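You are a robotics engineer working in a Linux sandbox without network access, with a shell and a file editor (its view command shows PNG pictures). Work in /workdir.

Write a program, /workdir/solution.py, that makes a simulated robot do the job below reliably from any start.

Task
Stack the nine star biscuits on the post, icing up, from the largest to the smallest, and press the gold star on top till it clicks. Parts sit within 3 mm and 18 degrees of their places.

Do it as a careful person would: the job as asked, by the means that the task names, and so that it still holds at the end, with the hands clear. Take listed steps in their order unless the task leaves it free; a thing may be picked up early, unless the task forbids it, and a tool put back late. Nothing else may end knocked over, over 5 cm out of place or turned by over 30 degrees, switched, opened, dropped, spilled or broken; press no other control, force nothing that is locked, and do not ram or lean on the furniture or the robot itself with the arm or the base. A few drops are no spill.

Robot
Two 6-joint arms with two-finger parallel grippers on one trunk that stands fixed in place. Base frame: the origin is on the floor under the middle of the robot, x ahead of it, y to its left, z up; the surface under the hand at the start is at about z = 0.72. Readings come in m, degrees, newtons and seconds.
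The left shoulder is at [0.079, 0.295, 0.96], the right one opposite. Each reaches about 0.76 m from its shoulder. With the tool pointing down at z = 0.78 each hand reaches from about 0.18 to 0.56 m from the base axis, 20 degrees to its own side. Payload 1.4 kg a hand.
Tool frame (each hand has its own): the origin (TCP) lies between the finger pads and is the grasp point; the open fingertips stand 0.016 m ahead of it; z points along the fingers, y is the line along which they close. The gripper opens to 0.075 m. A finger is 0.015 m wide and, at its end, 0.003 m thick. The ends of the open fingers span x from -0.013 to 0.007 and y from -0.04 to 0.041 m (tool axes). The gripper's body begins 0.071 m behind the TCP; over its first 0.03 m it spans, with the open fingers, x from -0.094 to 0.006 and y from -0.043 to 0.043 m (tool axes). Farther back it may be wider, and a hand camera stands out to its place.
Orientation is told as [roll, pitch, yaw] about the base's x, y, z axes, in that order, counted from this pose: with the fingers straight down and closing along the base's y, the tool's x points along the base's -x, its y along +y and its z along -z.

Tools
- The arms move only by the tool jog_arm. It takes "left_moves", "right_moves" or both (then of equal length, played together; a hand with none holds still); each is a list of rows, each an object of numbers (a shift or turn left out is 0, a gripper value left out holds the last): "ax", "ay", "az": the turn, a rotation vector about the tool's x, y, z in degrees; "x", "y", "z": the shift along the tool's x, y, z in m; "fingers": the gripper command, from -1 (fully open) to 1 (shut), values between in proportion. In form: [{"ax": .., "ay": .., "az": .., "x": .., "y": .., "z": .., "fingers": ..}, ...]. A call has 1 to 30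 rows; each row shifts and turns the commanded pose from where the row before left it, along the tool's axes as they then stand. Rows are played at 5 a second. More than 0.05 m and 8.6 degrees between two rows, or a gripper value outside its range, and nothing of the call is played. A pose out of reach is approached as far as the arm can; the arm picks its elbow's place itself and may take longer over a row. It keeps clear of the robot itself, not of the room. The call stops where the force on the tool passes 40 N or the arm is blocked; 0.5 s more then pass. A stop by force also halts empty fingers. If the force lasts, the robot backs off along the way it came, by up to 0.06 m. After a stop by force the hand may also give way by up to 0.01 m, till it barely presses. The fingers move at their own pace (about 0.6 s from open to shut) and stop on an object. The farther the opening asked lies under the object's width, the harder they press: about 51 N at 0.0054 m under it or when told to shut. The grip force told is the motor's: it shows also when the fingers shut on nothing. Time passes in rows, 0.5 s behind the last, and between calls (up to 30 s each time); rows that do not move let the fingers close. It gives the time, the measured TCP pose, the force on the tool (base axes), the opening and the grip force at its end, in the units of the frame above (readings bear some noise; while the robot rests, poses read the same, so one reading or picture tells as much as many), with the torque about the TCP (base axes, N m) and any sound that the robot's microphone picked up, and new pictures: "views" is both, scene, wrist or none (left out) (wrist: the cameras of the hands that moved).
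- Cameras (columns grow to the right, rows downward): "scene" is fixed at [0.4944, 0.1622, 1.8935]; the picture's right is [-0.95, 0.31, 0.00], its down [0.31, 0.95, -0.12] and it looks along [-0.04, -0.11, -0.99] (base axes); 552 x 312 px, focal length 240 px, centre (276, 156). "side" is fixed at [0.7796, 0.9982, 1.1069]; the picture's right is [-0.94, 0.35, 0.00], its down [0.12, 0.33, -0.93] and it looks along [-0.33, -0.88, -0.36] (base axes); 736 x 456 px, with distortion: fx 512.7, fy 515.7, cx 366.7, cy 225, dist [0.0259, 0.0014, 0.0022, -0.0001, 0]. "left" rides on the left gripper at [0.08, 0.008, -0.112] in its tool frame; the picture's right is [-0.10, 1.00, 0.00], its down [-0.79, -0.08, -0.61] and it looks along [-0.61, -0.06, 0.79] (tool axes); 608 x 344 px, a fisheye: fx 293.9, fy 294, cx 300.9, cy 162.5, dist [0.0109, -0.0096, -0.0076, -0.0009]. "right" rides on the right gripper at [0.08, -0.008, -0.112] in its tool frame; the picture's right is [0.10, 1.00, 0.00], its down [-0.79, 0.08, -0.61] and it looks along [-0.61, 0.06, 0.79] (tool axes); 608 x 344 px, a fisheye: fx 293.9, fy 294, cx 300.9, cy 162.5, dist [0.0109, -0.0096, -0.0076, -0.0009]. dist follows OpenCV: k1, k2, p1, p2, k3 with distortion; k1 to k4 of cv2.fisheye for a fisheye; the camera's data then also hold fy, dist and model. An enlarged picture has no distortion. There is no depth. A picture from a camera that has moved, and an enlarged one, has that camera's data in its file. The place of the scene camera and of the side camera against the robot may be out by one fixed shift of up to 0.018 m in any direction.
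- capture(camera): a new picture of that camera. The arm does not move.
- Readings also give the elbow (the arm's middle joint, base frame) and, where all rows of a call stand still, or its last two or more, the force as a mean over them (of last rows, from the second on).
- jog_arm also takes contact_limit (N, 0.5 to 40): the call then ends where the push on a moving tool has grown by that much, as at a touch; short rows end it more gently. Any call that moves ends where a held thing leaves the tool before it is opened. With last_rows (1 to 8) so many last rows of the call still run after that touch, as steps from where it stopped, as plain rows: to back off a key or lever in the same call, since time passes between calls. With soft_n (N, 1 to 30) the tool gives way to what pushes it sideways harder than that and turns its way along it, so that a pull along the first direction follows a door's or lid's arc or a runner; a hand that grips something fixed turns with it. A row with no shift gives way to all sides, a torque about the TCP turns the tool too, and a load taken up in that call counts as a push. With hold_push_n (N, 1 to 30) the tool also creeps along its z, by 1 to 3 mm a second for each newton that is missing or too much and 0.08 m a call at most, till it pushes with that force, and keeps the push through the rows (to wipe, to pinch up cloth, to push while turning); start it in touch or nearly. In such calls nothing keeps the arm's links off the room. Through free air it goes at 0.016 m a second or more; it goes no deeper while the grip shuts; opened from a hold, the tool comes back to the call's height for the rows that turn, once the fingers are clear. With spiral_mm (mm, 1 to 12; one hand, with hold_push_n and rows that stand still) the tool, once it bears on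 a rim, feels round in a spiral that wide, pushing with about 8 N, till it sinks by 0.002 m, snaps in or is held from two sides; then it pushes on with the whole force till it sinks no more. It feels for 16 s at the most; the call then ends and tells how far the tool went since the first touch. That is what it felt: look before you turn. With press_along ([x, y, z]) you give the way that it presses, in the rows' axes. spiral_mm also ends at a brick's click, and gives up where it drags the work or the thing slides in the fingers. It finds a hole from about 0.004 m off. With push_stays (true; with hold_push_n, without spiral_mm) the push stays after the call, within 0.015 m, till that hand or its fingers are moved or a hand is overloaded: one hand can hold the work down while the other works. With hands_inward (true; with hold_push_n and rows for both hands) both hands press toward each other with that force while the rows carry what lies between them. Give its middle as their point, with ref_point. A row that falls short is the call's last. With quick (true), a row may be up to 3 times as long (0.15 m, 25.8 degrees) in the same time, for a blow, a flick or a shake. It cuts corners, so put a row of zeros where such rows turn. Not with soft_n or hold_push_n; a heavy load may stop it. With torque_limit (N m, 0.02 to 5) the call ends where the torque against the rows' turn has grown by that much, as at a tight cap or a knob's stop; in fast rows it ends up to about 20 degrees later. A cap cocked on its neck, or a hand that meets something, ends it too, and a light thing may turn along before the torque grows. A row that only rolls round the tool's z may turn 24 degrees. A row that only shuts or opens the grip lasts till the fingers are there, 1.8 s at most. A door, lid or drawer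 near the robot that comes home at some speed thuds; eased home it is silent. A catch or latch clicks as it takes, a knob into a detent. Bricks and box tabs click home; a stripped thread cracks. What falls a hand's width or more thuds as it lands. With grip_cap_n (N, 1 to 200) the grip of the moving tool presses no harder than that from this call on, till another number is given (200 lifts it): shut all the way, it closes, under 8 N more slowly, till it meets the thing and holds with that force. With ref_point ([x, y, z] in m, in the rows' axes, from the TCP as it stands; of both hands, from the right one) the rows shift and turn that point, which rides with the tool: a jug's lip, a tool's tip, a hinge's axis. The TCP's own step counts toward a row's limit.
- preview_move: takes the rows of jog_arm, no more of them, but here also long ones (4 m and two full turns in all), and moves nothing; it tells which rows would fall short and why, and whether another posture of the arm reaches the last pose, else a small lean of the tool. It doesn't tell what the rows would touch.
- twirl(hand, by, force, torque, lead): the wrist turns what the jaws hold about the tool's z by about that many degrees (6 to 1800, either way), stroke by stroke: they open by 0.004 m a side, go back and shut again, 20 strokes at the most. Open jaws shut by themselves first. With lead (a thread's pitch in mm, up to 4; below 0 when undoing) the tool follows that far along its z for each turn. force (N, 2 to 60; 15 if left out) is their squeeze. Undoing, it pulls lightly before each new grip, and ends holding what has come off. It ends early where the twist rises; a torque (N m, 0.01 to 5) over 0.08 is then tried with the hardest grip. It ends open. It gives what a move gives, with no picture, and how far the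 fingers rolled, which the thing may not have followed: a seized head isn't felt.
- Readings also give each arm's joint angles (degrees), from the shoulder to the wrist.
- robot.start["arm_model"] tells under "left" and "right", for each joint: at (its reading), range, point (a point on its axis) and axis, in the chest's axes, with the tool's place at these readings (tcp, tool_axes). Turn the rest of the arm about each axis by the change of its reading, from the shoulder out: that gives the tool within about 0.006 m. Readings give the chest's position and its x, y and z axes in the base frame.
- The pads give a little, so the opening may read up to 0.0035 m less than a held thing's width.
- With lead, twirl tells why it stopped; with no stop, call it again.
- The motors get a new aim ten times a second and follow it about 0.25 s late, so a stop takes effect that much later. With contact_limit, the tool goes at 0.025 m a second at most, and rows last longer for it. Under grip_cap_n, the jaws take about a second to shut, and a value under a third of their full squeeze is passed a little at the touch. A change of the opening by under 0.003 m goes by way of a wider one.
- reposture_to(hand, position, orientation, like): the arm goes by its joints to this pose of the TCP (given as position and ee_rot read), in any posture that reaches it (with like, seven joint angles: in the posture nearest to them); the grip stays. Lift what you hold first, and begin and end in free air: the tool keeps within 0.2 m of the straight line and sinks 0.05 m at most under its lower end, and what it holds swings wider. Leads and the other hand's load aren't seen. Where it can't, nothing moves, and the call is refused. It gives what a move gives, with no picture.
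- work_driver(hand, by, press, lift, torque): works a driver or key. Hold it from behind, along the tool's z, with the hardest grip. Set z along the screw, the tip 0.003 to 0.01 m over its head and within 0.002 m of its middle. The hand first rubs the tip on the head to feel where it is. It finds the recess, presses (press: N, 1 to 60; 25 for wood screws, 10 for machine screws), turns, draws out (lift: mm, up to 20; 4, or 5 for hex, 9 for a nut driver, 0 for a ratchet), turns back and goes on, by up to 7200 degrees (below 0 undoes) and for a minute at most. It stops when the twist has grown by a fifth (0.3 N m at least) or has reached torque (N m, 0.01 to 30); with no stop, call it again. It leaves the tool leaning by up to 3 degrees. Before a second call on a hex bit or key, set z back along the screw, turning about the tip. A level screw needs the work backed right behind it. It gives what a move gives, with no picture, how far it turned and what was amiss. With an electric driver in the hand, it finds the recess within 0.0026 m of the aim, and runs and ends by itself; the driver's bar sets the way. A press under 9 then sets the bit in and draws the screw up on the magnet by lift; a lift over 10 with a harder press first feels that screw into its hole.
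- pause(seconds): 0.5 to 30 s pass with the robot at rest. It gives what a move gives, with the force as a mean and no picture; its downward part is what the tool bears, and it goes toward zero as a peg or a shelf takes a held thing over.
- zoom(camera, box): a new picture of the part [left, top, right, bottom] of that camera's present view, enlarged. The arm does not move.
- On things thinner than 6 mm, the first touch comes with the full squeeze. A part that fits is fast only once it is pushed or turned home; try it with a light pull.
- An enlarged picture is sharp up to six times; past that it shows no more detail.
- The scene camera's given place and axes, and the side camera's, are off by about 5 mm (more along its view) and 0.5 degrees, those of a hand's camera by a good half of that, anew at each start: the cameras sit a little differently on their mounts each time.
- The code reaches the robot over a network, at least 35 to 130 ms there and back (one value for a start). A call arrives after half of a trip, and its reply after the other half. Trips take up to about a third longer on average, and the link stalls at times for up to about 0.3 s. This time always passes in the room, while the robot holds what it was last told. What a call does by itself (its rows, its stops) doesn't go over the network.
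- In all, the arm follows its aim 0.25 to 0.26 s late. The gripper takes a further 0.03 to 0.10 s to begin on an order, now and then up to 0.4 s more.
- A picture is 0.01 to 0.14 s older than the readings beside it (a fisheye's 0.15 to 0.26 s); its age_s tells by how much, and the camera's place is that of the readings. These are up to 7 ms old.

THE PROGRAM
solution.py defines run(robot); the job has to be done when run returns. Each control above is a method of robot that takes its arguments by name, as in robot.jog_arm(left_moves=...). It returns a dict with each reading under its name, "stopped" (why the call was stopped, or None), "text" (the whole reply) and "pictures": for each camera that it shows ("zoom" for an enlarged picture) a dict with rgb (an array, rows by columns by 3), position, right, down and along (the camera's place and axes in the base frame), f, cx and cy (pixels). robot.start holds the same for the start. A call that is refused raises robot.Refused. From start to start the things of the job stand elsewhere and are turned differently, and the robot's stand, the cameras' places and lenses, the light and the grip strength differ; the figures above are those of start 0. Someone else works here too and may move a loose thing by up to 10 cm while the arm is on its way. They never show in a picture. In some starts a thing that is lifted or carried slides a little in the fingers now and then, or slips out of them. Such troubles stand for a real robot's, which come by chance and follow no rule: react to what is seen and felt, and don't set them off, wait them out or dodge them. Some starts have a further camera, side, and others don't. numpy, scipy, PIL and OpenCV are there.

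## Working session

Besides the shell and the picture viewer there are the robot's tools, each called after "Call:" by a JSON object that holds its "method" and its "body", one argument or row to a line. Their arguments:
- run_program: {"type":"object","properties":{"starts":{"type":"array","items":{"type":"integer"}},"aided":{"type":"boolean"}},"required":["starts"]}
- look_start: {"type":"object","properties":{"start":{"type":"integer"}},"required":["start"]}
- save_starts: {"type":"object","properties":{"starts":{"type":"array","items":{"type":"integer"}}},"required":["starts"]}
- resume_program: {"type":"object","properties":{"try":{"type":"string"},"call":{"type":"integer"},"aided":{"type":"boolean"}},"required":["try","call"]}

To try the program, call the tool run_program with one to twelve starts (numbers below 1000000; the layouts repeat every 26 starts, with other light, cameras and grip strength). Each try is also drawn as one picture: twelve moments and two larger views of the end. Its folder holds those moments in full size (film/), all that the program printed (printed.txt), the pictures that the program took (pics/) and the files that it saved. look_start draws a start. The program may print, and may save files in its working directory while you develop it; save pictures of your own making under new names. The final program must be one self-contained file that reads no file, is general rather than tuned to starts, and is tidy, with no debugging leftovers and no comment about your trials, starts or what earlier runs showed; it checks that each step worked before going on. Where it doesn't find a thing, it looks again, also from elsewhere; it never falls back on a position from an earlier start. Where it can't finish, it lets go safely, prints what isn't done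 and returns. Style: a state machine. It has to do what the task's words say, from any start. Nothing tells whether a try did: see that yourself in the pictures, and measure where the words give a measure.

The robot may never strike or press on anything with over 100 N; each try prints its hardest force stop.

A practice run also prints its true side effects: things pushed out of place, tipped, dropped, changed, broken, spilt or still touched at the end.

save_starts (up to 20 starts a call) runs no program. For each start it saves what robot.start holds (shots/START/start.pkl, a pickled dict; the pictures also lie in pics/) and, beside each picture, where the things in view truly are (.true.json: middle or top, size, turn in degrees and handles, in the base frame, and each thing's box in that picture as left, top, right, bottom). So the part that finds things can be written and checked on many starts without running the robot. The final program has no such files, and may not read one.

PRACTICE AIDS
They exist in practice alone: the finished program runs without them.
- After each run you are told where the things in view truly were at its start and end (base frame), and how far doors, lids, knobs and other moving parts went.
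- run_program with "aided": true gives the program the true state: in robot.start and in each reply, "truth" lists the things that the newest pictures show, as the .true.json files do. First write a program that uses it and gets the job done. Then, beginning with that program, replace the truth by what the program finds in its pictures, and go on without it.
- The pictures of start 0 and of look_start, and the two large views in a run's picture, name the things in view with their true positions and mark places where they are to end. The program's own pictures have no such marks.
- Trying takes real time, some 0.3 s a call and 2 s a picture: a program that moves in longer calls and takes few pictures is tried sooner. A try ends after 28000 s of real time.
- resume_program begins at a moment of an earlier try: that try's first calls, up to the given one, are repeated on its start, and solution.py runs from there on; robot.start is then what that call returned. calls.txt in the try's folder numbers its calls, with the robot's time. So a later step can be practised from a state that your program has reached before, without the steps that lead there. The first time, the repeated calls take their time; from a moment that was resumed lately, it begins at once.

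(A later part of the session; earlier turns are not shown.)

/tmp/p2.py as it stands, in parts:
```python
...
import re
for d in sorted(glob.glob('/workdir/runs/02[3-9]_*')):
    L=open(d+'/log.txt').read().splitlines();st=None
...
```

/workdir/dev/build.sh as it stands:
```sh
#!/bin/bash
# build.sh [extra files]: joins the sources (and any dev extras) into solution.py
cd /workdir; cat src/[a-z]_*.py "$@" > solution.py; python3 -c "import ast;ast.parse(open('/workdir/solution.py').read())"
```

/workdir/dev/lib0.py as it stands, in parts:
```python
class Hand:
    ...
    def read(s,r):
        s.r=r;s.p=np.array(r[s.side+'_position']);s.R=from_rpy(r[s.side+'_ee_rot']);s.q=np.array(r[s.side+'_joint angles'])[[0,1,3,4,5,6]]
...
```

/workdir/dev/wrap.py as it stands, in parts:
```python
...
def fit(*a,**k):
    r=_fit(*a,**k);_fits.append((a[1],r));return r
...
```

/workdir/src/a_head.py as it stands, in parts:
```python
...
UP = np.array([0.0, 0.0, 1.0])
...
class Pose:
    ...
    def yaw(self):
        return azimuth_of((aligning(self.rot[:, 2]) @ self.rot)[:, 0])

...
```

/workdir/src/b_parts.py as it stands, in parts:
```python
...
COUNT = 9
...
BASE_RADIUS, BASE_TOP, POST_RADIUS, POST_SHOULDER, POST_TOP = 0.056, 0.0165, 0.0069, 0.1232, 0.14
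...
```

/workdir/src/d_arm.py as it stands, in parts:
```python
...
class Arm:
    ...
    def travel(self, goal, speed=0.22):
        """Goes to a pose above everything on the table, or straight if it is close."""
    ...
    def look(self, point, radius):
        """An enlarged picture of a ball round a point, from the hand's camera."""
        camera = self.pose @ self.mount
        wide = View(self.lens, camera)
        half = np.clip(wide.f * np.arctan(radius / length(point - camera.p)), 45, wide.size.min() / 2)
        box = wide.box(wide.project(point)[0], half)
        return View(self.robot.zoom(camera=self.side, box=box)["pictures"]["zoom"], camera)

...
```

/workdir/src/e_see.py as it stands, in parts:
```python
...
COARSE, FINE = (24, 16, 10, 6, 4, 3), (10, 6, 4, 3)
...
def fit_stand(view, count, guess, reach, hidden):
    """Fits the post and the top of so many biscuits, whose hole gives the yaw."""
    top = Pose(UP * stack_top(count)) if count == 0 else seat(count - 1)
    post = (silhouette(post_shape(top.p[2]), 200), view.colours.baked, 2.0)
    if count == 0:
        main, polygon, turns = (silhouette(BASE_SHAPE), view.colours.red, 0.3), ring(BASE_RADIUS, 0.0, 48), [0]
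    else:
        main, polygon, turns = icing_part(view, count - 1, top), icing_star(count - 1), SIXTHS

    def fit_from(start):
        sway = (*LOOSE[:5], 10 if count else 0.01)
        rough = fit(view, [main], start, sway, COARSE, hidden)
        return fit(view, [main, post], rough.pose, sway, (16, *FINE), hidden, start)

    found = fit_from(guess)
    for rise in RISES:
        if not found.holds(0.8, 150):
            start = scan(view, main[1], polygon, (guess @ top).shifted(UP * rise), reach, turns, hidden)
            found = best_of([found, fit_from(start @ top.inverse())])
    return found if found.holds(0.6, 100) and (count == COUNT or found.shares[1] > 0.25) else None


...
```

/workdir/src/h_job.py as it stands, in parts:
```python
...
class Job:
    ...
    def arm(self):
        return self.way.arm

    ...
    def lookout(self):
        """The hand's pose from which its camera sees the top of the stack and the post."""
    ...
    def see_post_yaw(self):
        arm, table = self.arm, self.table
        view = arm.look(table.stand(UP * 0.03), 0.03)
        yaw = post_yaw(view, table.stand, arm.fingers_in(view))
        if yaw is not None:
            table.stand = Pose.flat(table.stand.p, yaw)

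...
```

View /tmp/m.png

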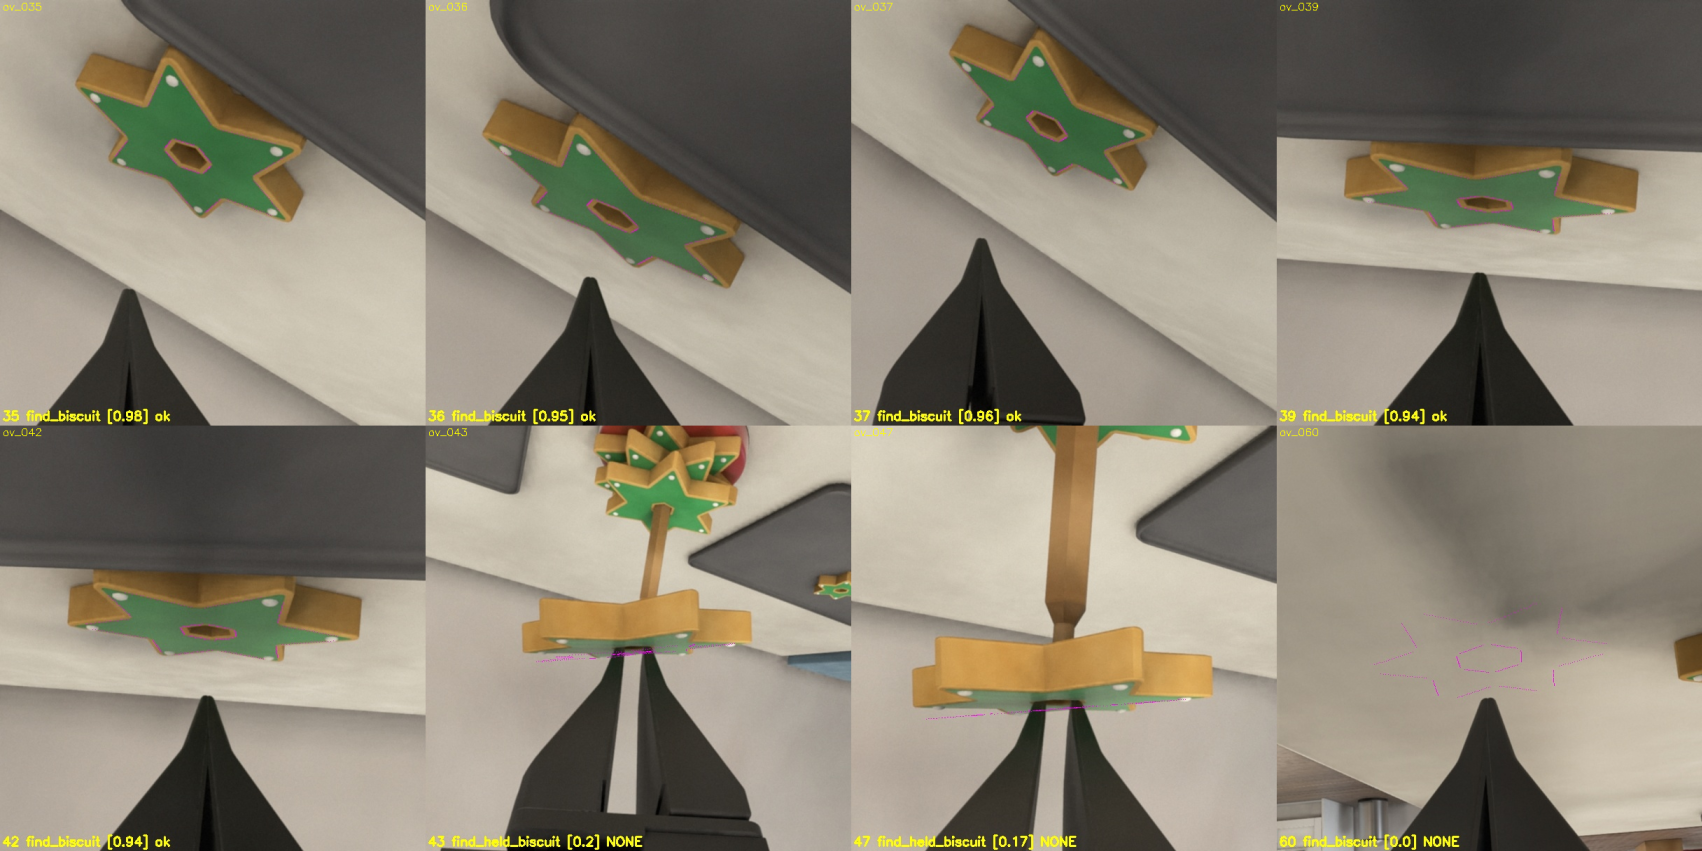

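```bash
cd /workdir; sed -i 's/02\[3-9\]_\*/02[5-9]_*/' /tmp/p2.py; python3 /tmp/p2.py | cut -c1-170 | awk 'BEGIN{n=0} /^\/workdir/{n++} n<40' | head -90
```

```text
/workdir/runs/025_start28 602s crown k=9 right az=28 lean=32 r0 s0 open=7.4 calls=398
  el 46 comb None icing 0.92 [ 0.5 -4.2  1. ] tilt 0.4 level 0.92 [ 0.5 -4.2  1. ] pin None
/workdir/runs/025_start28 614s crown k=9 right az=28 lean=32 r0 s0 open=7.4 calls=406
  el 46 comb None icing 0.93 [ 0.  -1.2  0.1] tilt 0.8 level 0.93 [ 0.1 -1.2 -0. ] pin None
/workdir/runs/025_start28 626s crown k=9 right az=28 lean=32 r0 s0 open=7.4 calls=414
  el 46 comb None icing 0.93 [-0.1 -1.4  0.1] tilt 0.6 level 0.93 [-0.1 -1.4  0.1] pin None
/workdir/runs/025_start28 638s crown k=9 right az=28 lean=32 r0 s0 open=7.4 calls=422
  el 46 comb None icing 0.93 [-0.2 -3.   0.4] tilt 0.8 level 0.93 [-0.1 -3.   0.3] pin None
/workdir/runs/025_start28 650s crown k=9 right az=28 lean=32 r0 s0 open=7.4 calls=430
  el 45 comb None icing 0.93 [ 0.2 -1.2  0.1] tilt 0.8 level 0.93 [ 0.3 -1.2  0. ] pin None
/workdir/runs/025_start28 662s crown k=9 right az=28 lean=32 r0 s0 open=7.4 calls=438
  el 47 comb None icing 0.93 [ 0.1 -1.5 -0. ] tilt 0.6 level 0.93 [ 0.2 -1.5 -0.1] pin None
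/workdir/runs/025_start28 674s crown k=9 right az=28 lean=32 r0 s0 open=7.4 calls=446
  el 46 comb None icing 0.93 [-0.  -3.1  0.4] tilt 0.8 level 0.93 [ 0.  -3.1  0.3] pin None
/workdir/runs/025_start28 686s crown k=9 right az=28 lean=32 r0 s0 open=7.4 calls=454
  el 46 comb None icing 0.93 [ 0.2 -2.1 -0. ] tilt 0.7 level 0.93 [ 0.3 -2.1 -0.1] pin None
/workdir/runs/025_start28 698s crown k=9 right az=28 lean=32 r0 s0 open=7.4 calls=462
  el 46 comb None icing 0.93 [ 0.2 -1.9 -0.2] tilt 0.6 level 0.93 [ 0.2 -1.9 -0.2] pin None
/workdir/runs/025_start28 710s crown k=9 right az=28 lean=32 r0 s0 open=7.4 calls=470
  el 46 comb None icing 0.93 [ 0.1 -1.3  0. ] tilt 0.7 level 0.93 [ 0.2 -1.3 -0.1] pin None
/workdir/runs/025_start28 722s crown k=9 right az=28 lean=32 r0 s0 open=7.4 calls=478
  el 46 comb None icing 0.93 [ 0.1 -1.4 -0.2] tilt 0.6 level 0.93 [ 0.1 -1.4 -0.3] pin None
/workdir/runs/025_start28 734s crown k=9 right az=28 lean=32 r0 s0 open=7.4 calls=486
  el 46 comb None icing 0.93 [ 0.4 -1.1 -0.2] tilt 0.4 level 0.93 [ 0.4 -1.1 -0.2] pin None
/workdir/runs/025_start28 746s crown k=9 right az=28 lean=32 r0 s0 open=7.4 calls=494
  el 45 comb None icing 0.92 [-0.1 -2.9  0.2] tilt 0.9 level 0.92 [-0.  -2.8  0.1] pin None
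/workdir/runs/025_start35 430s crown k=9 right az=35 lean=58 r0 s8 open=7.4 calls=280
  el 27 comb [ 0.  -1.8  0.6] icing 0.88 [ 0.  -1.8  0.6] tilt 0.7 level 0.88 [ 0.1 -1.8  0.6] pin [-0.8 -1.5  1. ]
  el 21 comb [ 1.  -1.5  0.7] icing 0.89 [ 1.  -1.5  0.7] tilt 0.1 level 0.89 [ 1.  -1.5  0.7] pin [-0.1 -1.3  1.3]
/workdir/runs/025_start40 424s crown k=9 right az=42 lean=32 r0 s0 open=7.5 calls=307
  el 45 comb None icing 0.91 [-0.   2.3 -1.2] tilt 0.4 level 0.91 [-0.   2.3 -1.1] pin None
/workdir/runs/025_start40 438s crown k=9 right az=44 lean=32 r0 s0 open=7.5 calls=315
  el 46 comb None icing 0.91 [-0.2 -0.4 -0.1] tilt 0.1 level 0.91 [-0.2 -0.4 -0.1] pin None
/workdir/runs/025_start40 452s crown k=9 right az=44 lean=32 r0 s0 open=7.5 calls=323
  el 47 comb None icing 0.91 [ 0.4  3.  -0.8] tilt 0.3 level 0.91 [ 0.4  3.  -0.7] pin None
/workdir/runs/025_start40 467s crown k=9 right az=43 lean=32 r0 s0 open=7.3 calls=331
  el 48 comb None icing 0.91 [-0.2 -0.7 -0.9] tilt 0.1 level 0.91 [-0.2 -0.7 -0.9] pin None
/workdir/runs/025_start40 481s crown k=9 right az=44 lean=32 r0 s0 open=7.0 calls=339
  el 50 comb None icing 0.92 [-0.5 -0.6 -0.9] tilt 0.1 level 0.92 [-0.5 -0.6 -0.9] pin None
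/workdir/runs/025_start40 495s crown k=9 right az=44 lean=32 r0 s0 open=7.0 calls=347
  el 50 comb None icing 0.92 [-0.5 -0.3 -1. ] tilt 0.0 level 0.92 [-0.5 -0.3 -1. ] pin None
/workdir/runs/025_start40 509s crown k=9 right az=44 lean=32 r0 s0 open=7.0 calls=355
  el 50 comb None icing 0.92 [-0.3 -0.4 -0.7] tilt 0.1 level 0.92 [-0.3 -0.4 -0.7] pin None
/workdir/runs/025_start40 523s crown k=9 right az=44 lean=32 r0 s0 open=7.0 calls=363
  el 49 comb None icing 0.92 [-0.1 -1.6 -0.4] tilt 0.1 level 0.92 [-0.1 -1.6 -0.3] pin None
/workdir/runs/025_start40 536s crown k=9 right az=44 lean=32 r0 s0 open=7.0 calls=371
  el 50 comb None icing 0.92 [-0.3  1.1 -1.4] tilt 0.1 level 0.92 [-0.3  1.1 -1.4] pin None
/workdir/runs/025_start40 550s crown k=9 right az=43 lean=32 r0 s0 open=7.0 calls=379
  el 50 comb None icing 0.92 [-0.5 -0.9 -0.5] tilt 0.3 level 0.92 [-0.5 -0.9 -0.5] pin None
/workdir/runs/025_start40 564s crown k=9 right az=44 lean=32 r0 s0 open=7.0 calls=387
  el 50 comb None icing 0.92 [-0.4  2.1 -0.8] tilt 0.2 level 0.92 [-0.4  2.1 -0.8] pin None
/workdir/runs/025_start40 578s crown k=9 right az=44 lean=32 r0 s0 open=7.0 calls=395
  el 51 comb None icing 0.92 [-0.7  2.6 -0.3] tilt 0.2 level 0.92 [-0.7  2.6 -0.3] pin None
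/workdir/runs/025_start40 592s crown k=9 right az=43 lean=32 r0 s0 open=7.0 calls=403
  el 50 comb None icing 0.92 [-0.4  2.3 -0.4] tilt 0.2 level 0.92 [-0.4  2.3 -0.4] pin None
/workdir/runs/025_start45 435s crown k=9 left az=-28 lean=32 r0 s0 open=7.6 calls=294
  el 44 comb None icing 0.92 [ 0.1 -1.7  0.1] tilt 0.5 level 0.92 [ 0.2 -1.7  0.1] pin None
/workdir/runs/025_start45 448s crown k=9 left az=-28 lean=32 r0 s0 open=7.6 calls=303
  el 43 comb None icing 0.92 [0.7 0.2 0.2] tilt 0.4 level 0.92 [0.8 0.2 0.2] pin None
/workdir/runs/025_start45 460s crown k=9 left az=-28 lean=32 r0 s0 open=7.6 calls=312
  el 43 comb None icing 0.93 [ 0.3 -1.   0.4] tilt 0.3 level 0.92 [ 0.4 -1.   0.4] pin None
/workdir/runs/025_start45 473s crown k=9 left az=-28 lean=32 r0 s0 open=7.6 calls=321
  el 44 comb None icing 0.92 [ 0.4 -0.8  0.3] tilt 0.5 level 0.92 [ 0.4 -0.8  0.3] pin None
/workdir/runs/025_start45 486s crown k=9 left az=-28 lean=32 r0 s0 open=7.6 calls=330
  el 44 comb None icing 0.92 [ 0.4 -0.6  0.2] tilt 0.5 level 0.92 [ 0.4 -0.6  0.1] pin None
/workdir/runs/025_start45 499s crown k=9 left az=-28 lean=32 r0 s0 open=7.6 calls=339
  el 44 comb None icing 0.92 [ 0.2 -0.7  0.2] tilt 0.5 level 0.92 [ 0.3 -0.7  0.2] pin None
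/workdir/runs/025_start45 512s crown k=9 left az=-28 lean=32 r0 s0 open=7.6 calls=348
  el 43 comb None icing 0.93 [0.3 0.8 0.3] tilt 0.4 level 0.93 [0.4 0.8 0.2] pin None
/workdir/runs/025_start45 524s crown k=9 left az=-28 lean=32 r0 s0 open=7.6 calls=357
  el 44 comb [0.3 0.5 0.3] icing 0.92 [0.3 0.5 0.3] tilt 0.4 level 0.92 [0.3 0.5 0.3] pin None
  el 39 comb [0.5 0.5 0.7] icing 0.95 [0.5 0.5 0.7] tilt 0.0 level 0.95 [0.5 0.5 0.7] pin None
/workdir/runs/025_start52 409s crown k=9 right az=43 lean=40 r0 s0 open=7.4 calls=283
  el 39 comb [-1.1  0.2  0.8] icing 0.9 [-1.1  0.2  0.8] tilt 0.9 level 0.9 [-1.   0.2  0.7] pin None
  el 31 comb [0.3 2.  1. ] icing 0.95 [0.3 2.  1. ] tilt 0.2 level 0.95 [0.3 2.  1. ] pin None
  el 32 comb [0.1 2.8 1. ] icing 0.9 [0.1 2.8 1. ] tilt 0.1 level 0.9 [0.1 2.8 1. ] pin None
/workdir/runs/026_start32 354s crown k=9 right az=43 lean=54 r-30 s0 open=7.6 calls=236
  el 23 comb [-0.1 -3.6  0.6] icing 0.89 [-0.1 -3.6  0.5] tilt 0.3 level 0.89 [-0.1 -3.6  0.6] pin [-1.1 -4.   1.3]
  el 14 comb [-0.4 -3.4  1.4] icing 0.84 [-0.4 -3.4  1.4] tilt 0.2 level 0.84 [-0.4 -3.4  1.4] pin [ 0.1 -3.9  1.7]
  el 13 comb [-4.8 -3.   2.4] icing 0.83 [-0.3 -2.5  1.3] tilt 0.1 level 0.83 [-0.3 -2.5  1.3] pin [ 0.3 -3.   1.7]
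  el 14 comb [-4.4 -3.1  2.4] icing 0.84 [ 0.  -2.6  1.3] tilt 0.5 level 0.84 [ 0.  -2.6  1.3] pin [ 0.6 -3.1  1.6]
/workdir/runs/026_start32 396s crown k=9 right az=63 lean=54 r-30 s0 open=7.6 calls=272
  el 22 comb [-0.3 -3.2  0.1] icing 0.88 [-0.3 -3.2  0.1] tilt 0.6 level 0.88 [-0.4 -3.2  0.1] pin [-1.9 -3.5  0.9]
  el 13 comb [-0.7 -1.7  0.3] icing 0.86 [-0.3 -1.7  0.2] tilt 0.2 level 0.86 [-0.3 -1.7  0.2] pin [ 0.8 -2.1  0.5]
  el 14 comb [-4.1 -1.3  1.5] icing 0.87 [-0.1 -1.   0.6] tilt 0.0 level 0.87 [-0.1 -1.   0.6] pin [ 1.1 -1.4  0.8]
  el 13 comb [-1.  -2.1  1. ] icing 0.86 [-0.6 -2.1  0.9] tilt 0.2 level 0.86 [-0.6 -2.1  0.9] pin [ 0.6 -2.5  1.2]
  el 13 comb [-3.8 -1.1  1.6] icing 0.86 [ 0.2 -0.7  0.7] tilt 0.1 level 0.86 [ 0.1 -0.7  0.7] pin [ 1.1 -1.2  1.1]
  el 13 comb [-4.5 -2.   1.8] icing 0.86 [-0.5 -1.7  0.8] tilt 0.2 level 0.86 [-0.6 -1.7  0.8] pin [ 0.7 -2.1  1.1]
/workdir/runs/026_start36 377s crown k=9 left az=-28 lean=32 r0 s0 open=7.5 calls=260
  el 46 comb [ 0.2 -0.1 -0.1] icing 0.92 [ 0.2 -0.1 -0.1] tilt 0.5 level 0.92 [ 0.2 -0.1 -0.2] pin None
```

```bash
cd /workdir; python3 /tmp/p2.py | cut -c1-170 | sed -n '/026_start36/,$p'; grep -h settle runs/026_*/log.txt | awk '{n[$2]++; if($3>2) big++; s+=$3; c++} END{for(k in n) print k,n[k]; print s/c, big, c}'; grep -h "settle" runs/026_*/log.txt | awk '$3>1.8' ; grep -c "held.*None" runs/026_*/log.txt; grep -h "None" runs/026_*/log.txt | grep -v "held\|!!"
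```

```text
/workdir/runs/026_start36 377s crown k=9 left az=-28 lean=32 r0 s0 open=7.5 calls=260
  el 46 comb [ 0.2 -0.1 -0.1] icing 0.92 [ 0.2 -0.1 -0.1] tilt 0.5 level 0.92 [ 0.2 -0.1 -0.2] pin None
  el 42 comb [ 0.6 -0.3  0.1] icing 0.94 [ 0.6 -0.3  0.1] tilt 0.0 level 0.94 [ 0.6 -0.3  0.1] pin None
/workdir/runs/026_start54 519s crown k=9 right az=28 lean=32 r0 s0 open=7.5 calls=328
  el 44 comb [ 0.6 -4.2  1.1] icing 0.92 [ 0.6 -4.2  1. ] tilt 0.6 level 0.92 [ 0.7 -4.2  1. ] pin None
  el 39 comb [ 1.5 -2.7  1. ] icing 0.92 [ 1.5 -2.7  1. ] tilt 0.0 level 0.92 [ 1.5 -2.7  1. ] pin None
  el 38 comb [ 1.7 -2.2  1. ] icing 0.96 [ 1.7 -2.2  1. ] tilt 0.0 level 0.96 [ 1.7 -2.2  1. ] pin None
/workdir/runs/026_start57 387s crown k=9 left az=-28 lean=62 r30 s22 open=7.0 calls=242
  el 15 comb [-1.7  0.4 -0.2] icing 0.86 [-1.7  0.4 -0.2] tilt 1.0 level 0.86 [-1.7  0.4 -0.2] pin [-0.9  0.2  0.1]
  el 8 comb None icing 0.59 [-3.4  0.4  1.1] tilt 0.3 level 0.59 [-3.3  0.4  1.1] pin [-3.  0.  2.]
  el 7 comb None icing 0.61 [-2.2  0.4  0.9] tilt 0.5 level 0.62 [-2.   0.4  0.9] pin [-1.8  0.1  1.6]
  el 8 comb None icing 0.67 [-1.3  0.1  1.2] tilt 0.5 level 0.68 [-1.1  0.1  1.1] pin [ 0.4 -0.1  1.6]
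  el 8 comb None icing 0.7 [-0.7 -0.7  1.3] tilt 0.5 level 0.7 [-0.8 -0.6  1.3] pin [ 0.7 -0.9  1.8]
  el 8 comb [-2.9 -0.4  1.8] icing 0.7 [-0.6 -0.2  1.5] tilt 0.6 level 0.71 [-0.8 -0.2  1.5] pin [ 0.8 -0.4  1.9]
/workdir/runs/026_start66 466s crown k=9 right az=42 lean=32 r0 s0 open=7.5 calls=297
  el 46 comb [ 0.1  2.3 -0.6] icing 0.91 [ 0.1  2.3 -0.6] tilt 0.4 level 0.91 [ 0.1  2.3 -0.5] pin None
  el 40 comb [-0.2  2.3 -0.1] icing 0.96 [-0.2  2.3 -0.1] tilt 0.1 level 0.96 [-0.3  2.3 -0.1] pin None
/workdir/runs/026_start71 434s crown k=9 left az=-28 lean=32 r0 s0 open=7.3 calls=267
  el 45 comb [ 0.7 -1.2  0.5] icing 0.92 [ 0.7 -1.2  0.5] tilt 0.6 level 0.92 [ 0.7 -1.2  0.5] pin None
  el 40 comb [ 0.9 -2.   0.5] icing 0.93 [ 0.9 -2.   0.5] tilt 0.1 level 0.93 [ 0.9 -2.   0.5] pin None
0 58
1 72
2 37
3 20
4 14
0.865672 3 201
   settle 4 3.1 [-2.1 -1.  -2.1] 0.3
   settle 4 1.9 [0.5 0.1 1.9] 0.6
   settle 4 2.7 [ 0.9 -0.9  2.4] 0.4
   settle 4 1.9 [-0.3 -0.8 -1.6] 0.2
   settle 4 2.1 [ 0.6 -0.   2. ] 0.6
   settle 4 2.0 [ 0.9 -0.3  1.8] 0.2
runs/026_start32/log.txt:0
runs/026_start36/log.txt:3
runs/026_start54/log.txt:3
runs/026_start57/log.txt:0
runs/026_start66/log.txt:0
runs/026_start71/log.txt:3
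   [60] biscuit [0.0] 0 None
   [95] stand [0.52, 0.66] 186 None
   [98] stand [0.53, 0.66] 192 None
   [101] stand [0.54, 0.66] 196 None
   [104] stand [0.58, 0.66] 210 None
```

```bash
cd /workdir; python3 - <<'E'
p='src/e_see.py';s=open(p).read()
s=s.replace('''    """Fits the post and the top of so many biscuits, whose hole gives the yaw."""''','''    """Fits the top of so many biscuits, whose hole gives the yaw, and the post unless they cover it."""''')
s=s.replace('''        return fit(view, [main, post], rough.pose, sway, (16, *FINE), hidden, start)''','''        return fit(view, [main] + [post] * (count < COUNT), rough.pose, sway, (16, *FINE), hidden, start)''')
open(p,'w').write(s)
p='src/h_job.py';s=open(p).read()
s=s.replace('''        arm, table = self.arm, self.table
        arm.travel(self.lookout())
        view = arm.look(table.stand(UP * POST_TOP), 0.05)''','''        arm, table = self.arm, self.table
        self.way = self.way._replace(lean=min(self.way.lean, 45))
        arm.travel(self.lookout())
        view = arm.look(table.stand(UP * POST_TOP), 0.05)''')
open(p,'w').write(s)
E
dev/build.sh dev/wrap.py
```

```text
(no output)
```

Call:
{"method": "run_program", "body": {
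  "starts": [55,56,59,60,61,63,64,65,67,68,69,70]
}}

```text
start 55: the program ran to its end; ended at 441 s after 305 calls; force stops 0; side effects: none; picture: runs/027_start55/film.png
truly, at the start (base frame, m): iced star biscuit middle [0.556, -0.18, 0.73], turned -70.0 degrees; iced star biscuit middle [0.394, 0.379, 0.73], turned -38.0 degrees; iced star biscuit middle [0.422, 0.134, 0.73], turned 36.0 degrees; iced star biscuit middle [0.568, -0.332, 0.73], turned -43.0 degrees; iced star biscuit middle [0.356, -0.346, 0.726], turned -120.0 degrees; iced star biscuit middle [0.674, 0.022, 0.726], turned 40.0 degrees; iced star biscuit middle [0.475, 0.276, 0.73], turned -71.0 degrees; iced star biscuit middle [0.303, -0.09, 0.726], turned -120.0 degrees; iced star biscuit middle [0.332, 0.219, 0.73], turned -89.0 degrees; gold star finial middle [0.684, -0.49, 0.743], turned 171.0 degrees; baking sheet middle [0.416, 0.256, 0.724], turned -98.0 degrees; biscuit tree stand middle [0.47, -0.02, 0.79], turned -90.0 degrees; baking sheet middle [0.52, -0.295, 0.724], turned -90.0 degrees
truly, at the end (base frame, m): iced star biscuit middle [0.47, -0.02, 0.742], turned -32.0 degrees; iced star biscuit middle [0.47, -0.02, 0.754], turned -89.0 degrees; iced star biscuit middle [0.47, -0.02, 0.766], turned 29.0 degrees; iced star biscuit middle [0.47, -0.02, 0.778], turned -31.0 degrees; iced star biscuit middle [0.47, -0.02, 0.79], turned -91.0 degrees; iced star biscuit middle [0.47, -0.02, 0.802], turned 30.0 degrees; iced star biscuit middle [0.47, -0.02, 0.814], turned -90.0 degrees; iced star biscuit middle [0.47, -0.02, 0.826], turned -90.0 degrees; iced star biscuit middle [0.47, -0.02, 0.838], turned -150.0 degrees; gold star finial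 middle [0.47, -0.02, 0.871], turned -146.0 degrees
56s    !! thud None
139s    !! thud None
428s    !! snap None
435s The nine biscuits are stacked and the gold star has clicked.
441s end 441.1 305

start 56: the program ran to its end; ended at 443 s after 298 calls; force stops 0; side effects: none; picture: runs/027_start56/film.png
truly, at the start (base frame, m): iced star biscuit middle [0.594, -0.105, 0.73], turned -67.0 degrees; iced star biscuit middle [0.532, 0.511, 0.73], turned -38.0 degrees; iced star biscuit middle [0.534, 0.254, 0.73], turned 121.0 degrees; iced star biscuit middle [0.615, -0.256, 0.73], turned -39.0 degrees; iced star biscuit middle [0.52, -0.354, 0.73], turned -35.0 degrees; iced star biscuit middle [0.5, 0.383, 0.73], turned -74.0 degrees; iced star biscuit middle [0.653, 0.104, 0.726], turned -135.0 degrees; iced star biscuit middle [0.274, -0.059, 0.726], turned 90.0 degrees; iced star biscuit middle [0.318, 0.14, 0.726], turned -94.0 degrees; gold star finial middle [0.669, -0.365, 0.747], turned -8.0 degrees; baking sheet middle [0.565, -0.222, 0.724], turned -87.0 degrees; biscuit tree stand middle [0.47, 0.08, 0.79], turned -90.0 degrees; baking sheet middle [0.556, 0.388, 0.724], turned -97.0 degrees
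truly, at the end (base frame, m): iced star biscuit middle [0.47, 0.08, 0.742], turned -24.0 degrees; iced star biscuit middle [0.47, 0.08, 0.754], turned -88.0 degrees; iced star biscuit middle [0.47, 0.08, 0.766], turned 89.0 degrees; iced star biscuit middle [0.47, 0.08, 0.778], turned -30.0 degrees; iced star biscuit middle [0.47, 0.08, 0.79], turned -30.0 degrees; iced star biscuit middle [0.47, 0.08, 0.802], turned -90.0 degrees; iced star biscuit middle [0.47, 0.08, 0.814], turned -151.0 degrees; iced star biscuit middle [0.47, 0.08, 0.826], turned 150.0 degrees; iced star biscuit middle [0.47, 0.08, 0.838], turned -151.0 degrees; gold star finial middle [0.47, 0.08, 0.871], turned 41.0 degrees
72s    !! thud None
429s    !! snap None
435s The nine biscuits are stacked and the gold star has clicked.
443s end 442.6 298

start 59: the program ran to its end; ended at 396 s after 268 calls; force stops 0; side effects: none; picture: runs/027_start59/film.png
truly, at the start (base frame, m): iced star biscuit middle [0.429, -0.07, 0.73], turned -72.0 degrees; iced star biscuit middle [0.483, 0.514, 0.73], turned -30.0 degrees; iced star biscuit middle [0.567, 0.298, 0.73], turned -70.0 degrees; iced star biscuit middle [0.437, -0.223, 0.73], turned -44.0 degrees; iced star biscuit middle [0.335, -0.313, 0.73], turned -39.0 degrees; iced star biscuit middle [0.468, 0.383, 0.73], turned -66.0 degrees; iced star biscuit middle [0.358, 0.307, 0.726], turned 98.0 degrees; iced star biscuit middle [0.599, 0.06, 0.726], turned 55.0 degrees; iced star biscuit middle [0.644, 0.151, 0.726], turned -32.0 degrees; gold star finial middle [0.661, -0.244, 0.743], turned 75.0 degrees; baking sheet middle [0.39, -0.184, 0.724], turned -92.0 degrees; biscuit tree stand middle [0.47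, 0.08, 0.79], turned -90.0 degrees; baking sheet middle [0.523, 0.396, 0.724], turned -89.0 degrees
truly, at the end (base frame, m): iced star biscuit middle [0.47, 0.08, 0.742], turned -24.0 degrees; iced star biscuit middle [0.47, 0.08, 0.754], turned -83.0 degrees; iced star biscuit middle [0.47, 0.08, 0.766], turned -94.0 degrees; iced star biscuit middle [0.47, 0.08, 0.778], turned -32.0 degrees; iced star biscuit middle [0.47, 0.08, 0.79], turned 29.0 degrees; iced star biscuit middle [0.47, 0.08, 0.802], turned -86.0 degrees; iced star biscuit middle [0.47, 0.08, 0.814], turned 29.0 degrees; iced star biscuit middle [0.47, 0.08, 0.826], turned 90.0 degrees; iced star biscuit middle [0.47, 0.08, 0.838], turned -31.0 degrees; gold star finial middle [0.47, 0.08, 0.871], turned 45.0 degrees
54s    !! thud None
90s    !! thud None
116s    !! thud None
382s    !! snap None
389s The nine biscuits are stacked and the gold star has clicked.
396s end 395.9 268

start 60: the program ran to its end; ended at 460 s after 309 calls; force stops 0; side effects: none; picture: runs/027_start60/film.png
truly, at the start (base frame, m): iced star biscuit middle [0.633, -0.053, 0.73], turned 103.0 degrees; iced star biscuit middle [0.534, 0.509, 0.73], turned -160.0 degrees; iced star biscuit middle [0.566, 0.372, 0.73], turned -52.0 degrees; iced star biscuit middle [0.635, -0.216, 0.73], turned -64.0 degrees; iced star biscuit middle [0.508, -0.267, 0.73], turned -59.0 degrees; iced star biscuit middle [0.368, 0.48, 0.731], turned 49.0 degrees; iced star biscuit middle [0.634, 0.178, 0.726], turned -150.0 degrees; iced star biscuit middle [0.492, -0.063, 0.726], turned -40.0 degrees; iced star biscuit middle [0.34, 0.095, 0.726], turned 54.0 degrees; gold star finial middle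 [0.381, -0.144, 0.743], turned 87.0 degrees; biscuit tree stand middle [0.47, 0.13, 0.79], turned -90.0 degrees; baking sheet middle [0.603, -0.164, 0.724], turned -111.0 degrees; baking sheet middle [0.493, 0.451, 0.724], turned -71.0 degrees
truly, at the end (base frame, m): iced star biscuit middle [0.47, 0.13, 0.742], turned 84.0 degrees; iced star biscuit middle [0.47, 0.13, 0.754], turned 149.0 degrees; iced star biscuit middle [0.47, 0.13, 0.766], turned -92.0 degrees; iced star biscuit middle [0.47, 0.13, 0.778], turned -26.0 degrees; iced star biscuit middle [0.47, 0.13, 0.79], turned -28.0 degrees; iced star biscuit middle [0.273, 0.424, 0.73], turned 60.0 degrees; iced star biscuit middle [0.634, 0.178, 0.726], turned -150.0 degrees; iced star biscuit middle [0.492, -0.063, 0.726], turned -40.0 degrees; iced star biscuit middle [0.34, 0.095, 0.726], turned 54.0 degrees; gold star finial middle [0.381, -0.144, 0.743], turned 87.0 degrees; baking sheet middle [0.401, 0.418, 0.724], turned -60.0 degrees
67s    !! thud None
242s carry: biscuit 6 slipped from the fingers
274s carry: biscuit 6 slipped from the fingers
309s carry: biscuit 6 slipped from the fingers
341s carry: biscuit 6 slipped from the fingers
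373s carry: biscuit 6 slipped from the fingers
411s carry: biscuit 6 slipped from the fingers
451s carry: biscuit 6 slipped from the fingers
451s Not done: 5 of 9 biscuits are stacked, and the gold star was not seen clicked on the post.
460s end 459.8 309

start 61: the program ran to its end; ended at 387 s after 268 calls; force stops 0; side effects: none; picture: runs/027_start61/film.png
truly, at the start (base frame, m): iced star biscuit middle [0.556, -0.18, 0.73], turned -70.0 degrees; iced star biscuit middle [0.513, 0.382, 0.73], turned -33.0 degrees; iced star biscuit middle [0.592, 0.129, 0.73], turned 8.0 degrees; iced star biscuit middle [0.73, -0.252, 0.726], turned 148.0 degrees; iced star biscuit middle [0.468, -0.425, 0.73], turned -38.0 degrees; iced star biscuit middle [0.492, 0.252, 0.73], turned -69.0 degrees; iced star biscuit middle [0.361, 0.21, 0.726], turned -36.0 degrees; iced star biscuit middle [0.291, -0.279, 0.726], turned 148.0 degrees; iced star biscuit middle [0.308, -0.012, 0.726], turned -113.0 degrees; gold star finial middle [0.774, -0.402, 0.743], turned 5.0 degrees; biscuit tree stand middle [0.47, -0.02, 0.79], turned -90.0 degrees; baking sheet middle [0.52, -0.295, 0.724], turned -90.0 degrees; baking sheet middle [0.548, 0.261, 0.724], turned -92.0 degrees
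truly, at the end (base frame, m): iced star biscuit middle [0.47, -0.02, 0.742], turned -33.0 degrees; iced star biscuit middle [0.47, -0.02, 0.754], turned -87.0 degrees; iced star biscuit middle [0.47, -0.02, 0.766], turned -23.0 degrees; iced star biscuit middle [0.47, -0.02, 0.778], turned 143.0 degrees; iced star biscuit middle [0.47, -0.02, 0.79], turned 37.0 degrees; iced star biscuit middle [0.47, -0.02, 0.802], turned -94.0 degrees; iced star biscuit middle [0.47, -0.02, 0.814], turned -27.0 degrees; iced star biscuit middle [0.47, -0.02, 0.826], turned -152.0 degrees; iced star biscuit middle [0.47, -0.02, 0.838], turned -90.0 degrees; gold star finial middle [0.47, -0.02, 0.871], turned 35.0 degrees
54s    !! thud None
92s    !! thud None
375s    !! snap None
381s The nine biscuits are stacked and the gold star has clicked.
387s end 387.1 268

start 63: the program ran to its end; ended at 399 s after 281 calls; force stops 0; side effects: none; picture: runs/027_start63/film.png
truly, at the start (base frame, m): iced star biscuit middle [0.656, 0.125, 0.726], turned -101.0 degrees; iced star biscuit middle [0.488, 0.463, 0.73], turned -125.0 degrees; iced star biscuit middle [0.563, 0.307, 0.73], turned -71.0 degrees; iced star biscuit middle [0.509, -0.287, 0.73], turned 73.0 degrees; iced star biscuit middle [0.307, -0.118, 0.726], turned -106.0 degrees; iced star biscuit middle [0.285, 0.207, 0.726], turned 73.0 degrees; iced star biscuit middle [0.71, 0.262, 0.726], turned -69.0 degrees; iced star biscuit middle [0.573, -0.025, 0.73], turned 38.0 degrees; iced star biscuit middle [0.47, 0.307, 0.73], turned 87.0 degrees; gold star finial middle [0.559, -0.413, 0.743], turned 136.0 degrees; biscuit tree stand middle [0.47, 0.13, 0.79], turned -90.0 degrees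; baking sheet middle [0.52, 0.405, 0.724], turned -90.0 degrees; baking sheet middle [0.52, -0.145, 0.724], turned -90.0 degrees
truly, at the end (base frame, m): iced star biscuit middle [0.47, 0.13, 0.742], turned -91.0 degrees; iced star biscuit middle [0.47, 0.13, 0.754], turned -147.0 degrees; iced star biscuit middle [0.47, 0.13, 0.766], turned -90.0 degrees; iced star biscuit middle [0.47, 0.13, 0.778], turned 89.0 degrees; iced star biscuit middle [0.47, 0.13, 0.79], turned -150.0 degrees; iced star biscuit middle [0.47, 0.13, 0.802], turned 30.0 degrees; iced star biscuit middle [0.47, 0.13, 0.814], turned -91.0 degrees; iced star biscuit middle [0.47, 0.13, 0.826], turned 29.0 degrees; iced star biscuit middle [0.47, 0.13, 0.838], turned 30.0 degrees; gold star finial middle [0.47, 0.13, 0.871], turned -133.0 degrees
53s    !! thud None
86s    !! thud None
385s    !! snap None
391s The nine biscuits are stacked and the gold star has clicked.
399s end 399.3 281

start 64: the program ran to its end; ended at 400 s after 293 calls; force stops 0; side effects: none; picture: runs/027_start64/film.png
truly, at the start (base frame, m): iced star biscuit middle [0.587, -0.16, 0.73], turned -29.0 degrees; iced star biscuit middle [0.415, 0.488, 0.73], turned -40.0 degrees; iced star biscuit middle [0.422, 0.277, 0.73], turned 177.0 degrees; iced star biscuit middle [0.723, -0.325, 0.726], turned 44.0 degrees; iced star biscuit middle [0.551, -0.297, 0.73], turned -23.0 degrees; iced star biscuit middle [0.283, 0.368, 0.726], turned 147.0 degrees; iced star biscuit middle [0.511, 0.387, 0.73], turned -101.0 degrees; iced star biscuit middle [0.368, -0.039, 0.726], turned -68.0 degrees; iced star biscuit middle [0.365, 0.108, 0.726], turned 7.0 degrees; gold star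 finial middle [0.347, -0.194, 0.743], turned -155.0 degrees; biscuit tree stand middle [0.47, 0.08, 0.79], turned -90.0 degrees; baking sheet middle [0.434, 0.364, 0.724], turned -99.0 degrees; baking sheet middle [0.582, -0.202, 0.724], turned -96.0 degrees
truly, at the end (base frame, m): iced star biscuit middle [0.47, 0.08, 0.742], turned -29.0 degrees; iced star biscuit middle [0.47, 0.08, 0.754], turned -91.0 degrees; iced star biscuit middle [0.47, 0.08, 0.766], turned 153.0 degrees; iced star biscuit middle [0.47, 0.08, 0.778], turned 87.0 degrees; iced star biscuit middle [0.47, 0.08, 0.79], turned 22.0 degrees; iced star biscuit middle [0.47, 0.08, 0.802], turned 36.0 degrees; iced star biscuit middle [0.47, 0.08, 0.814], turned -154.0 degrees; iced star biscuit middle [0.47, 0.08, 0.826], turned -29.0 degrees; iced star biscuit middle [0.47, 0.08, 0.838], turned 30.0 degrees; gold star finial middle [0.47, 0.08, 0.871], turned -135.0 degrees
103s    !! thud None
132s    !! thud None
386s    !! snap None
392s The nine biscuits are stacked and the gold star has clicked.
400s end 399.6 293

start 65: the program ran to its end; ended at 406 s after 297 calls; force stops 0; side effects: none; picture: runs/027_start65/film.png
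truly, at the start (base frame, m): iced star biscuit middle [0.498, -0.084, 0.73], turned -77.0 degrees; iced star biscuit middle [0.567, 0.491, 0.73], turned -33.0 degrees; iced star biscuit middle [0.588, 0.258, 0.73], turned 85.0 degrees; iced star biscuit middle [0.549, -0.229, 0.73], turned -39.0 degrees; iced star biscuit middle [0.416, -0.446, 0.726], turned 76.0 degrees; iced star biscuit middle [0.384, 0.219, 0.726], turned 176.0 degrees; iced star biscuit middle [0.657, 0.397, 0.73], turned -66.0 degrees; iced star biscuit middle [0.427, -0.211, 0.73], turned 70.0 degrees; iced star biscuit middle [0.62, 0.089, 0.726], turned -173.0 degrees; gold star finial middle [0.73, -0.307, 0.743], turned -41.0 degrees; biscuit tree stand middle [0.47, 0.08, 0.79], turned -90.0 degrees; baking sheet middle [0.601, 0.371, 0.724], turned -92.0 degrees; baking sheet middle [0.498, -0.196, 0.724], turned -86.0 degrees
truly, at the end (base frame, m): iced star biscuit middle [0.47, 0.08, 0.742], turned -87.0 degrees; iced star biscuit middle [0.47, 0.08, 0.754], turned -82.0 degrees; iced star biscuit middle [0.47, 0.08, 0.766], turned 30.0 degrees; iced star biscuit middle [0.47, 0.08, 0.778], turned -31.0 degrees; iced star biscuit middle [0.47, 0.08, 0.79], turned 152.0 degrees; iced star biscuit middle [0.47, 0.08, 0.802], turned 149.0 degrees; iced star biscuit middle [0.47, 0.08, 0.814], turned -88.0 degrees; iced star biscuit middle [0.47, 0.08, 0.826], turned 91.0 degrees; iced star biscuit middle [0.47, 0.08, 0.838], turned -150.0 degrees; gold star finial middle [0.47, 0.08, 0.871], turned 43.0 degrees
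52s    !! thud None
87s    !! thud None
392s    !! snap None
398s The nine biscuits are stacked and the gold star has clicked.
406s end 405.7 297

start 67: the program ran to its end; ended at 436 s after 286 calls; force stops 0; side effects: none; picture: runs/027_start67/film.png
truly, at the start (base frame, m): iced star biscuit middle [0.505, -0.237, 0.73], turned -88.0 degrees; iced star biscuit middle [0.349, 0.388, 0.73], turned -9.0 degrees; iced star biscuit middle [0.45, 0.169, 0.73], turned 19.0 degrees; iced star biscuit middle [0.48, -0.399, 0.73], turned 168.0 degrees; iced star biscuit middle [0.346, -0.443, 0.73], turned -56.0 degrees; iced star biscuit middle [0.61, -0.039, 0.726], turned 88.0 degrees; iced star biscuit middle [0.47, 0.338, 0.73], turned -42.0 degrees; iced star biscuit middle [0.381, -0.334, 0.73], turned -75.0 degrees; iced star biscuit middle [0.768, 0.206, 0.726], turned -8.0 degrees; gold star finial middle [0.661, -0.53, 0.743], turned 18.0 degrees; baking sheet middle [0.435, -0.335, 0.724], turned -108.0 degrees; baking sheet middle [0.429, 0.292, 0.724], turned -68.0 degrees; biscuit tree stand middle [0.47, -0.02, 0.79], turned -90.0 degrees
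truly, at the end (base frame, m): iced star biscuit middle [0.47, -0.02, 0.742], turned -90.0 degrees; iced star biscuit middle [0.47, -0.02, 0.754], turned -88.0 degrees; iced star biscuit middle [0.47, -0.02, 0.766], turned 28.0 degrees; iced star biscuit middle [0.47, -0.02, 0.778], turned -146.0 degrees; iced star biscuit middle [0.47, -0.02, 0.79], turned 26.0 degrees; iced star biscuit middle [0.47, -0.02, 0.802], turned 94.0 degrees; iced star biscuit middle [0.47, -0.02, 0.814], turned -92.0 degrees; iced star biscuit middle [0.47, -0.02, 0.826], turned -30.0 degrees; iced star biscuit middle [0.47, -0.02, 0.838], turned -30.0 degrees; gold star finial middle [0.47, -0.02, 0.871], turned 32.0 degrees
55s    !! thud None
122s    !! thud None
423s    !! snap None
429s The nine biscuits are stacked and the gold star has clicked.
436s end 435.6 286

start 68: the program ran to its end; ended at 438 s after 303 calls; force stops 0; side effects: none; picture: runs/027_start68/film.png
truly, at the start (base frame, m): iced star biscuit middle [0.481, -0.173, 0.73], turned -144.0 degrees; iced star biscuit middle [0.531, 0.419, 0.73], turned -39.0 degrees; iced star biscuit middle [0.655, -0.004, 0.726], turned -114.0 degrees; iced star biscuit middle [0.568, -0.332, 0.73], turned -43.0 degrees; iced star biscuit middle [0.468, -0.425, 0.73], turned -38.0 degrees; iced star biscuit middle [0.336, 0.174, 0.726], turned 160.0 degrees; iced star biscuit middle [0.592, 0.259, 0.73], turned -16.0 degrees; iced star biscuit middle [0.273, -0.347, 0.726], turned 150.0 degrees; iced star biscuit middle [0.514, 0.273, 0.73], turned 101.0 degrees; gold star finial middle [0.744, -0.233, 0.743], turned -105.0 degrees; baking sheet middle [0.52, -0.295, 0.724], turned -90.0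 degrees; biscuit tree stand middle [0.47, -0.02, 0.79], turned -90.0 degrees; baking sheet middle [0.553, 0.296, 0.724], turned -98.0 degrees
truly, at the end (base frame, m): iced star biscuit middle [0.47, -0.02, 0.742], turned -148.0 degrees; iced star biscuit middle [0.47, -0.02, 0.754], turned -94.0 degrees; iced star biscuit middle [0.47, -0.02, 0.766], turned -90.0 degrees; iced star biscuit middle [0.47, -0.02, 0.778], turned -29.0 degrees; iced star biscuit middle [0.47, -0.02, 0.79], turned 28.0 degrees; iced star biscuit middle [0.47, -0.02, 0.802], turned 150.0 degrees; iced star biscuit middle [0.47, -0.02, 0.814], turned -32.0 degrees; iced star biscuit middle [0.47, -0.02, 0.826], turned -88.0 degrees; iced star biscuit middle [0.47, -0.02, 0.838], turned 90.0 degrees; gold star finial middle [0.47, -0.02, 0.871], turned -126.0 degrees
92s    !! thud None
126s    !! thud None
332s thread: the pin is not under the biscuit
346s thread: the pin is not under the biscuit
425s    !! snap None
431s The nine biscuits are stacked and the gold star has clicked.
438s end 437.9 303

start 69: the program ran to its end; ended at 375 s after 282 calls; force stops 0; side effects: none; picture: runs/027_start69/film.png
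truly, at the start (base frame, m): iced star biscuit middle [0.581, -0.072, 0.73], turned -72.0 degrees; iced star biscuit middle [0.53, 0.48, 0.73], turned -29.0 degrees; iced star biscuit middle [0.57, 0.225, 0.73], turned -161.0 degrees; iced star biscuit middle [0.589, -0.225, 0.73], turned -44.0 degrees; iced star biscuit middle [0.486, -0.315, 0.73], turned -39.0 degrees; iced star biscuit middle [0.517, 0.348, 0.73], turned -65.0 degrees; iced star biscuit middle [0.626, 0.391, 0.73], turned -62.0 degrees; iced star biscuit middle [0.355, 0.017, 0.726], turned 148.0 degrees; iced star biscuit middle [0.325, 0.138, 0.726], turned 114.0 degrees; gold star finial middle [0.524, -0.448, 0.743], turned -178.0 degrees; biscuit tree stand middle [0.47, 0.08, 0.79], turned -90.0 degrees; baking sheet middle [0.571, 0.362, 0.724], turned -89.0 degrees; cake pillar middle [0.445, -0.845, 0.794], turned -90.0 degrees; baking sheet middle [0.542, -0.186, 0.724], turned -92.0 degrees; cake pillar middle [0.445, -0.895, 0.794], turned -90.0 degrees
truly, at the end (base frame, m): iced star biscuit middle [0.47, 0.08, 0.742], turned -89.0 degrees; iced star biscuit middle [0.47, 0.08, 0.754], turned -92.0 degrees; iced star biscuit middle [0.47, 0.08, 0.766], turned 152.0 degrees; iced star biscuit middle [0.47, 0.08, 0.778], turned -30.0 degrees; iced star biscuit middle [0.47, 0.08, 0.79], turned -30.0 degrees; iced star biscuit middle [0.47, 0.08, 0.802], turned -91.0 degrees; iced star biscuit middle [0.47, 0.08, 0.814], turned -90.0 degrees; iced star biscuit middle [0.47, 0.08, 0.826], turned 150.0 degrees; iced star biscuit middle [0.47, 0.08, 0.838], turned 149.0 degrees; gold star finial middle [0.47, 0.08, 0.871], turned -136.0 degrees
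88s    !! thud None
123s    !! thud None
362s    !! snap None
368s The nine biscuits are stacked and the gold star has clicked.
375s end 374.9 282

start 70: the program ran to its end; ended at 456 s after 276 calls; force stops 0; side effects: none; picture: runs/027_start70/film.png
truly, at the start (base frame, m): iced star biscuit middle [0.665, -0.163, 0.73], turned -78.0 degrees; iced star biscuit middle [0.499, 0.43, 0.73], turned -30.0 degrees; iced star biscuit middle [0.57, 0.201, 0.73], turned 92.0 degrees; iced star biscuit middle [0.583, -0.34, 0.73], turned 91.0 degrees; iced star biscuit middle [0.54, -0.498, 0.726], turned 67.0 degrees; iced star biscuit middle [0.261, 0.263, 0.726], turned 37.0 degrees; iced star biscuit middle [0.593, 0.34, 0.73], turned -63.0 degrees; iced star biscuit middle [0.584, -0.017, 0.726], turned -57.0 degrees; iced star biscuit middle [0.48, 0.214, 0.73], turned 75.0 degrees; gold star finial middle [0.308, -0.124, 0.743], turned 170.0 degrees; biscuit tree stand middle [0.47, 0.03, 0.79], turned -90.0 degrees; baking sheet middle [0.614, -0.272, 0.724], turned -98.0 degrees; baking sheet middle [0.539, 0.311, 0.724], turned -89.0 degrees; peppermint stick middle [0.39, 0.905, 0.754], turned 0.0 degrees; wooden rest middle [0.39, 0.905, 0.747], turned 0.0 degrees
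truly, at the end (base frame, m): iced star biscuit middle [0.47, 0.03, 0.742], turned -90.0 degrees; iced star biscuit middle [0.47, 0.03, 0.754], turned -89.0 degrees; iced star biscuit middle [0.47, 0.03, 0.766], turned 91.0 degrees; iced star biscuit middle [0.47, 0.03, 0.778], turned 149.0 degrees; iced star biscuit middle [0.47, 0.03, 0.79], turned 150.0 degrees; iced star biscuit middle [0.47, 0.03, 0.802], turned -30.0 degrees; iced star biscuit middle [0.47, 0.03, 0.814], turned -90.0 degrees; iced star biscuit middle [0.47, 0.03, 0.826], turned -90.0 degrees; iced star biscuit middle [0.47, 0.03, 0.838], turned 30.0 degrees; gold star finial middle [0.47, 0.03, 0.871], turned -34.0 degrees
70s    !! thud None
117s    !! thud None
442s    !! snap None
449s The nine biscuits are stacked and the gold star has clicked.
456s end 455.6 276
```

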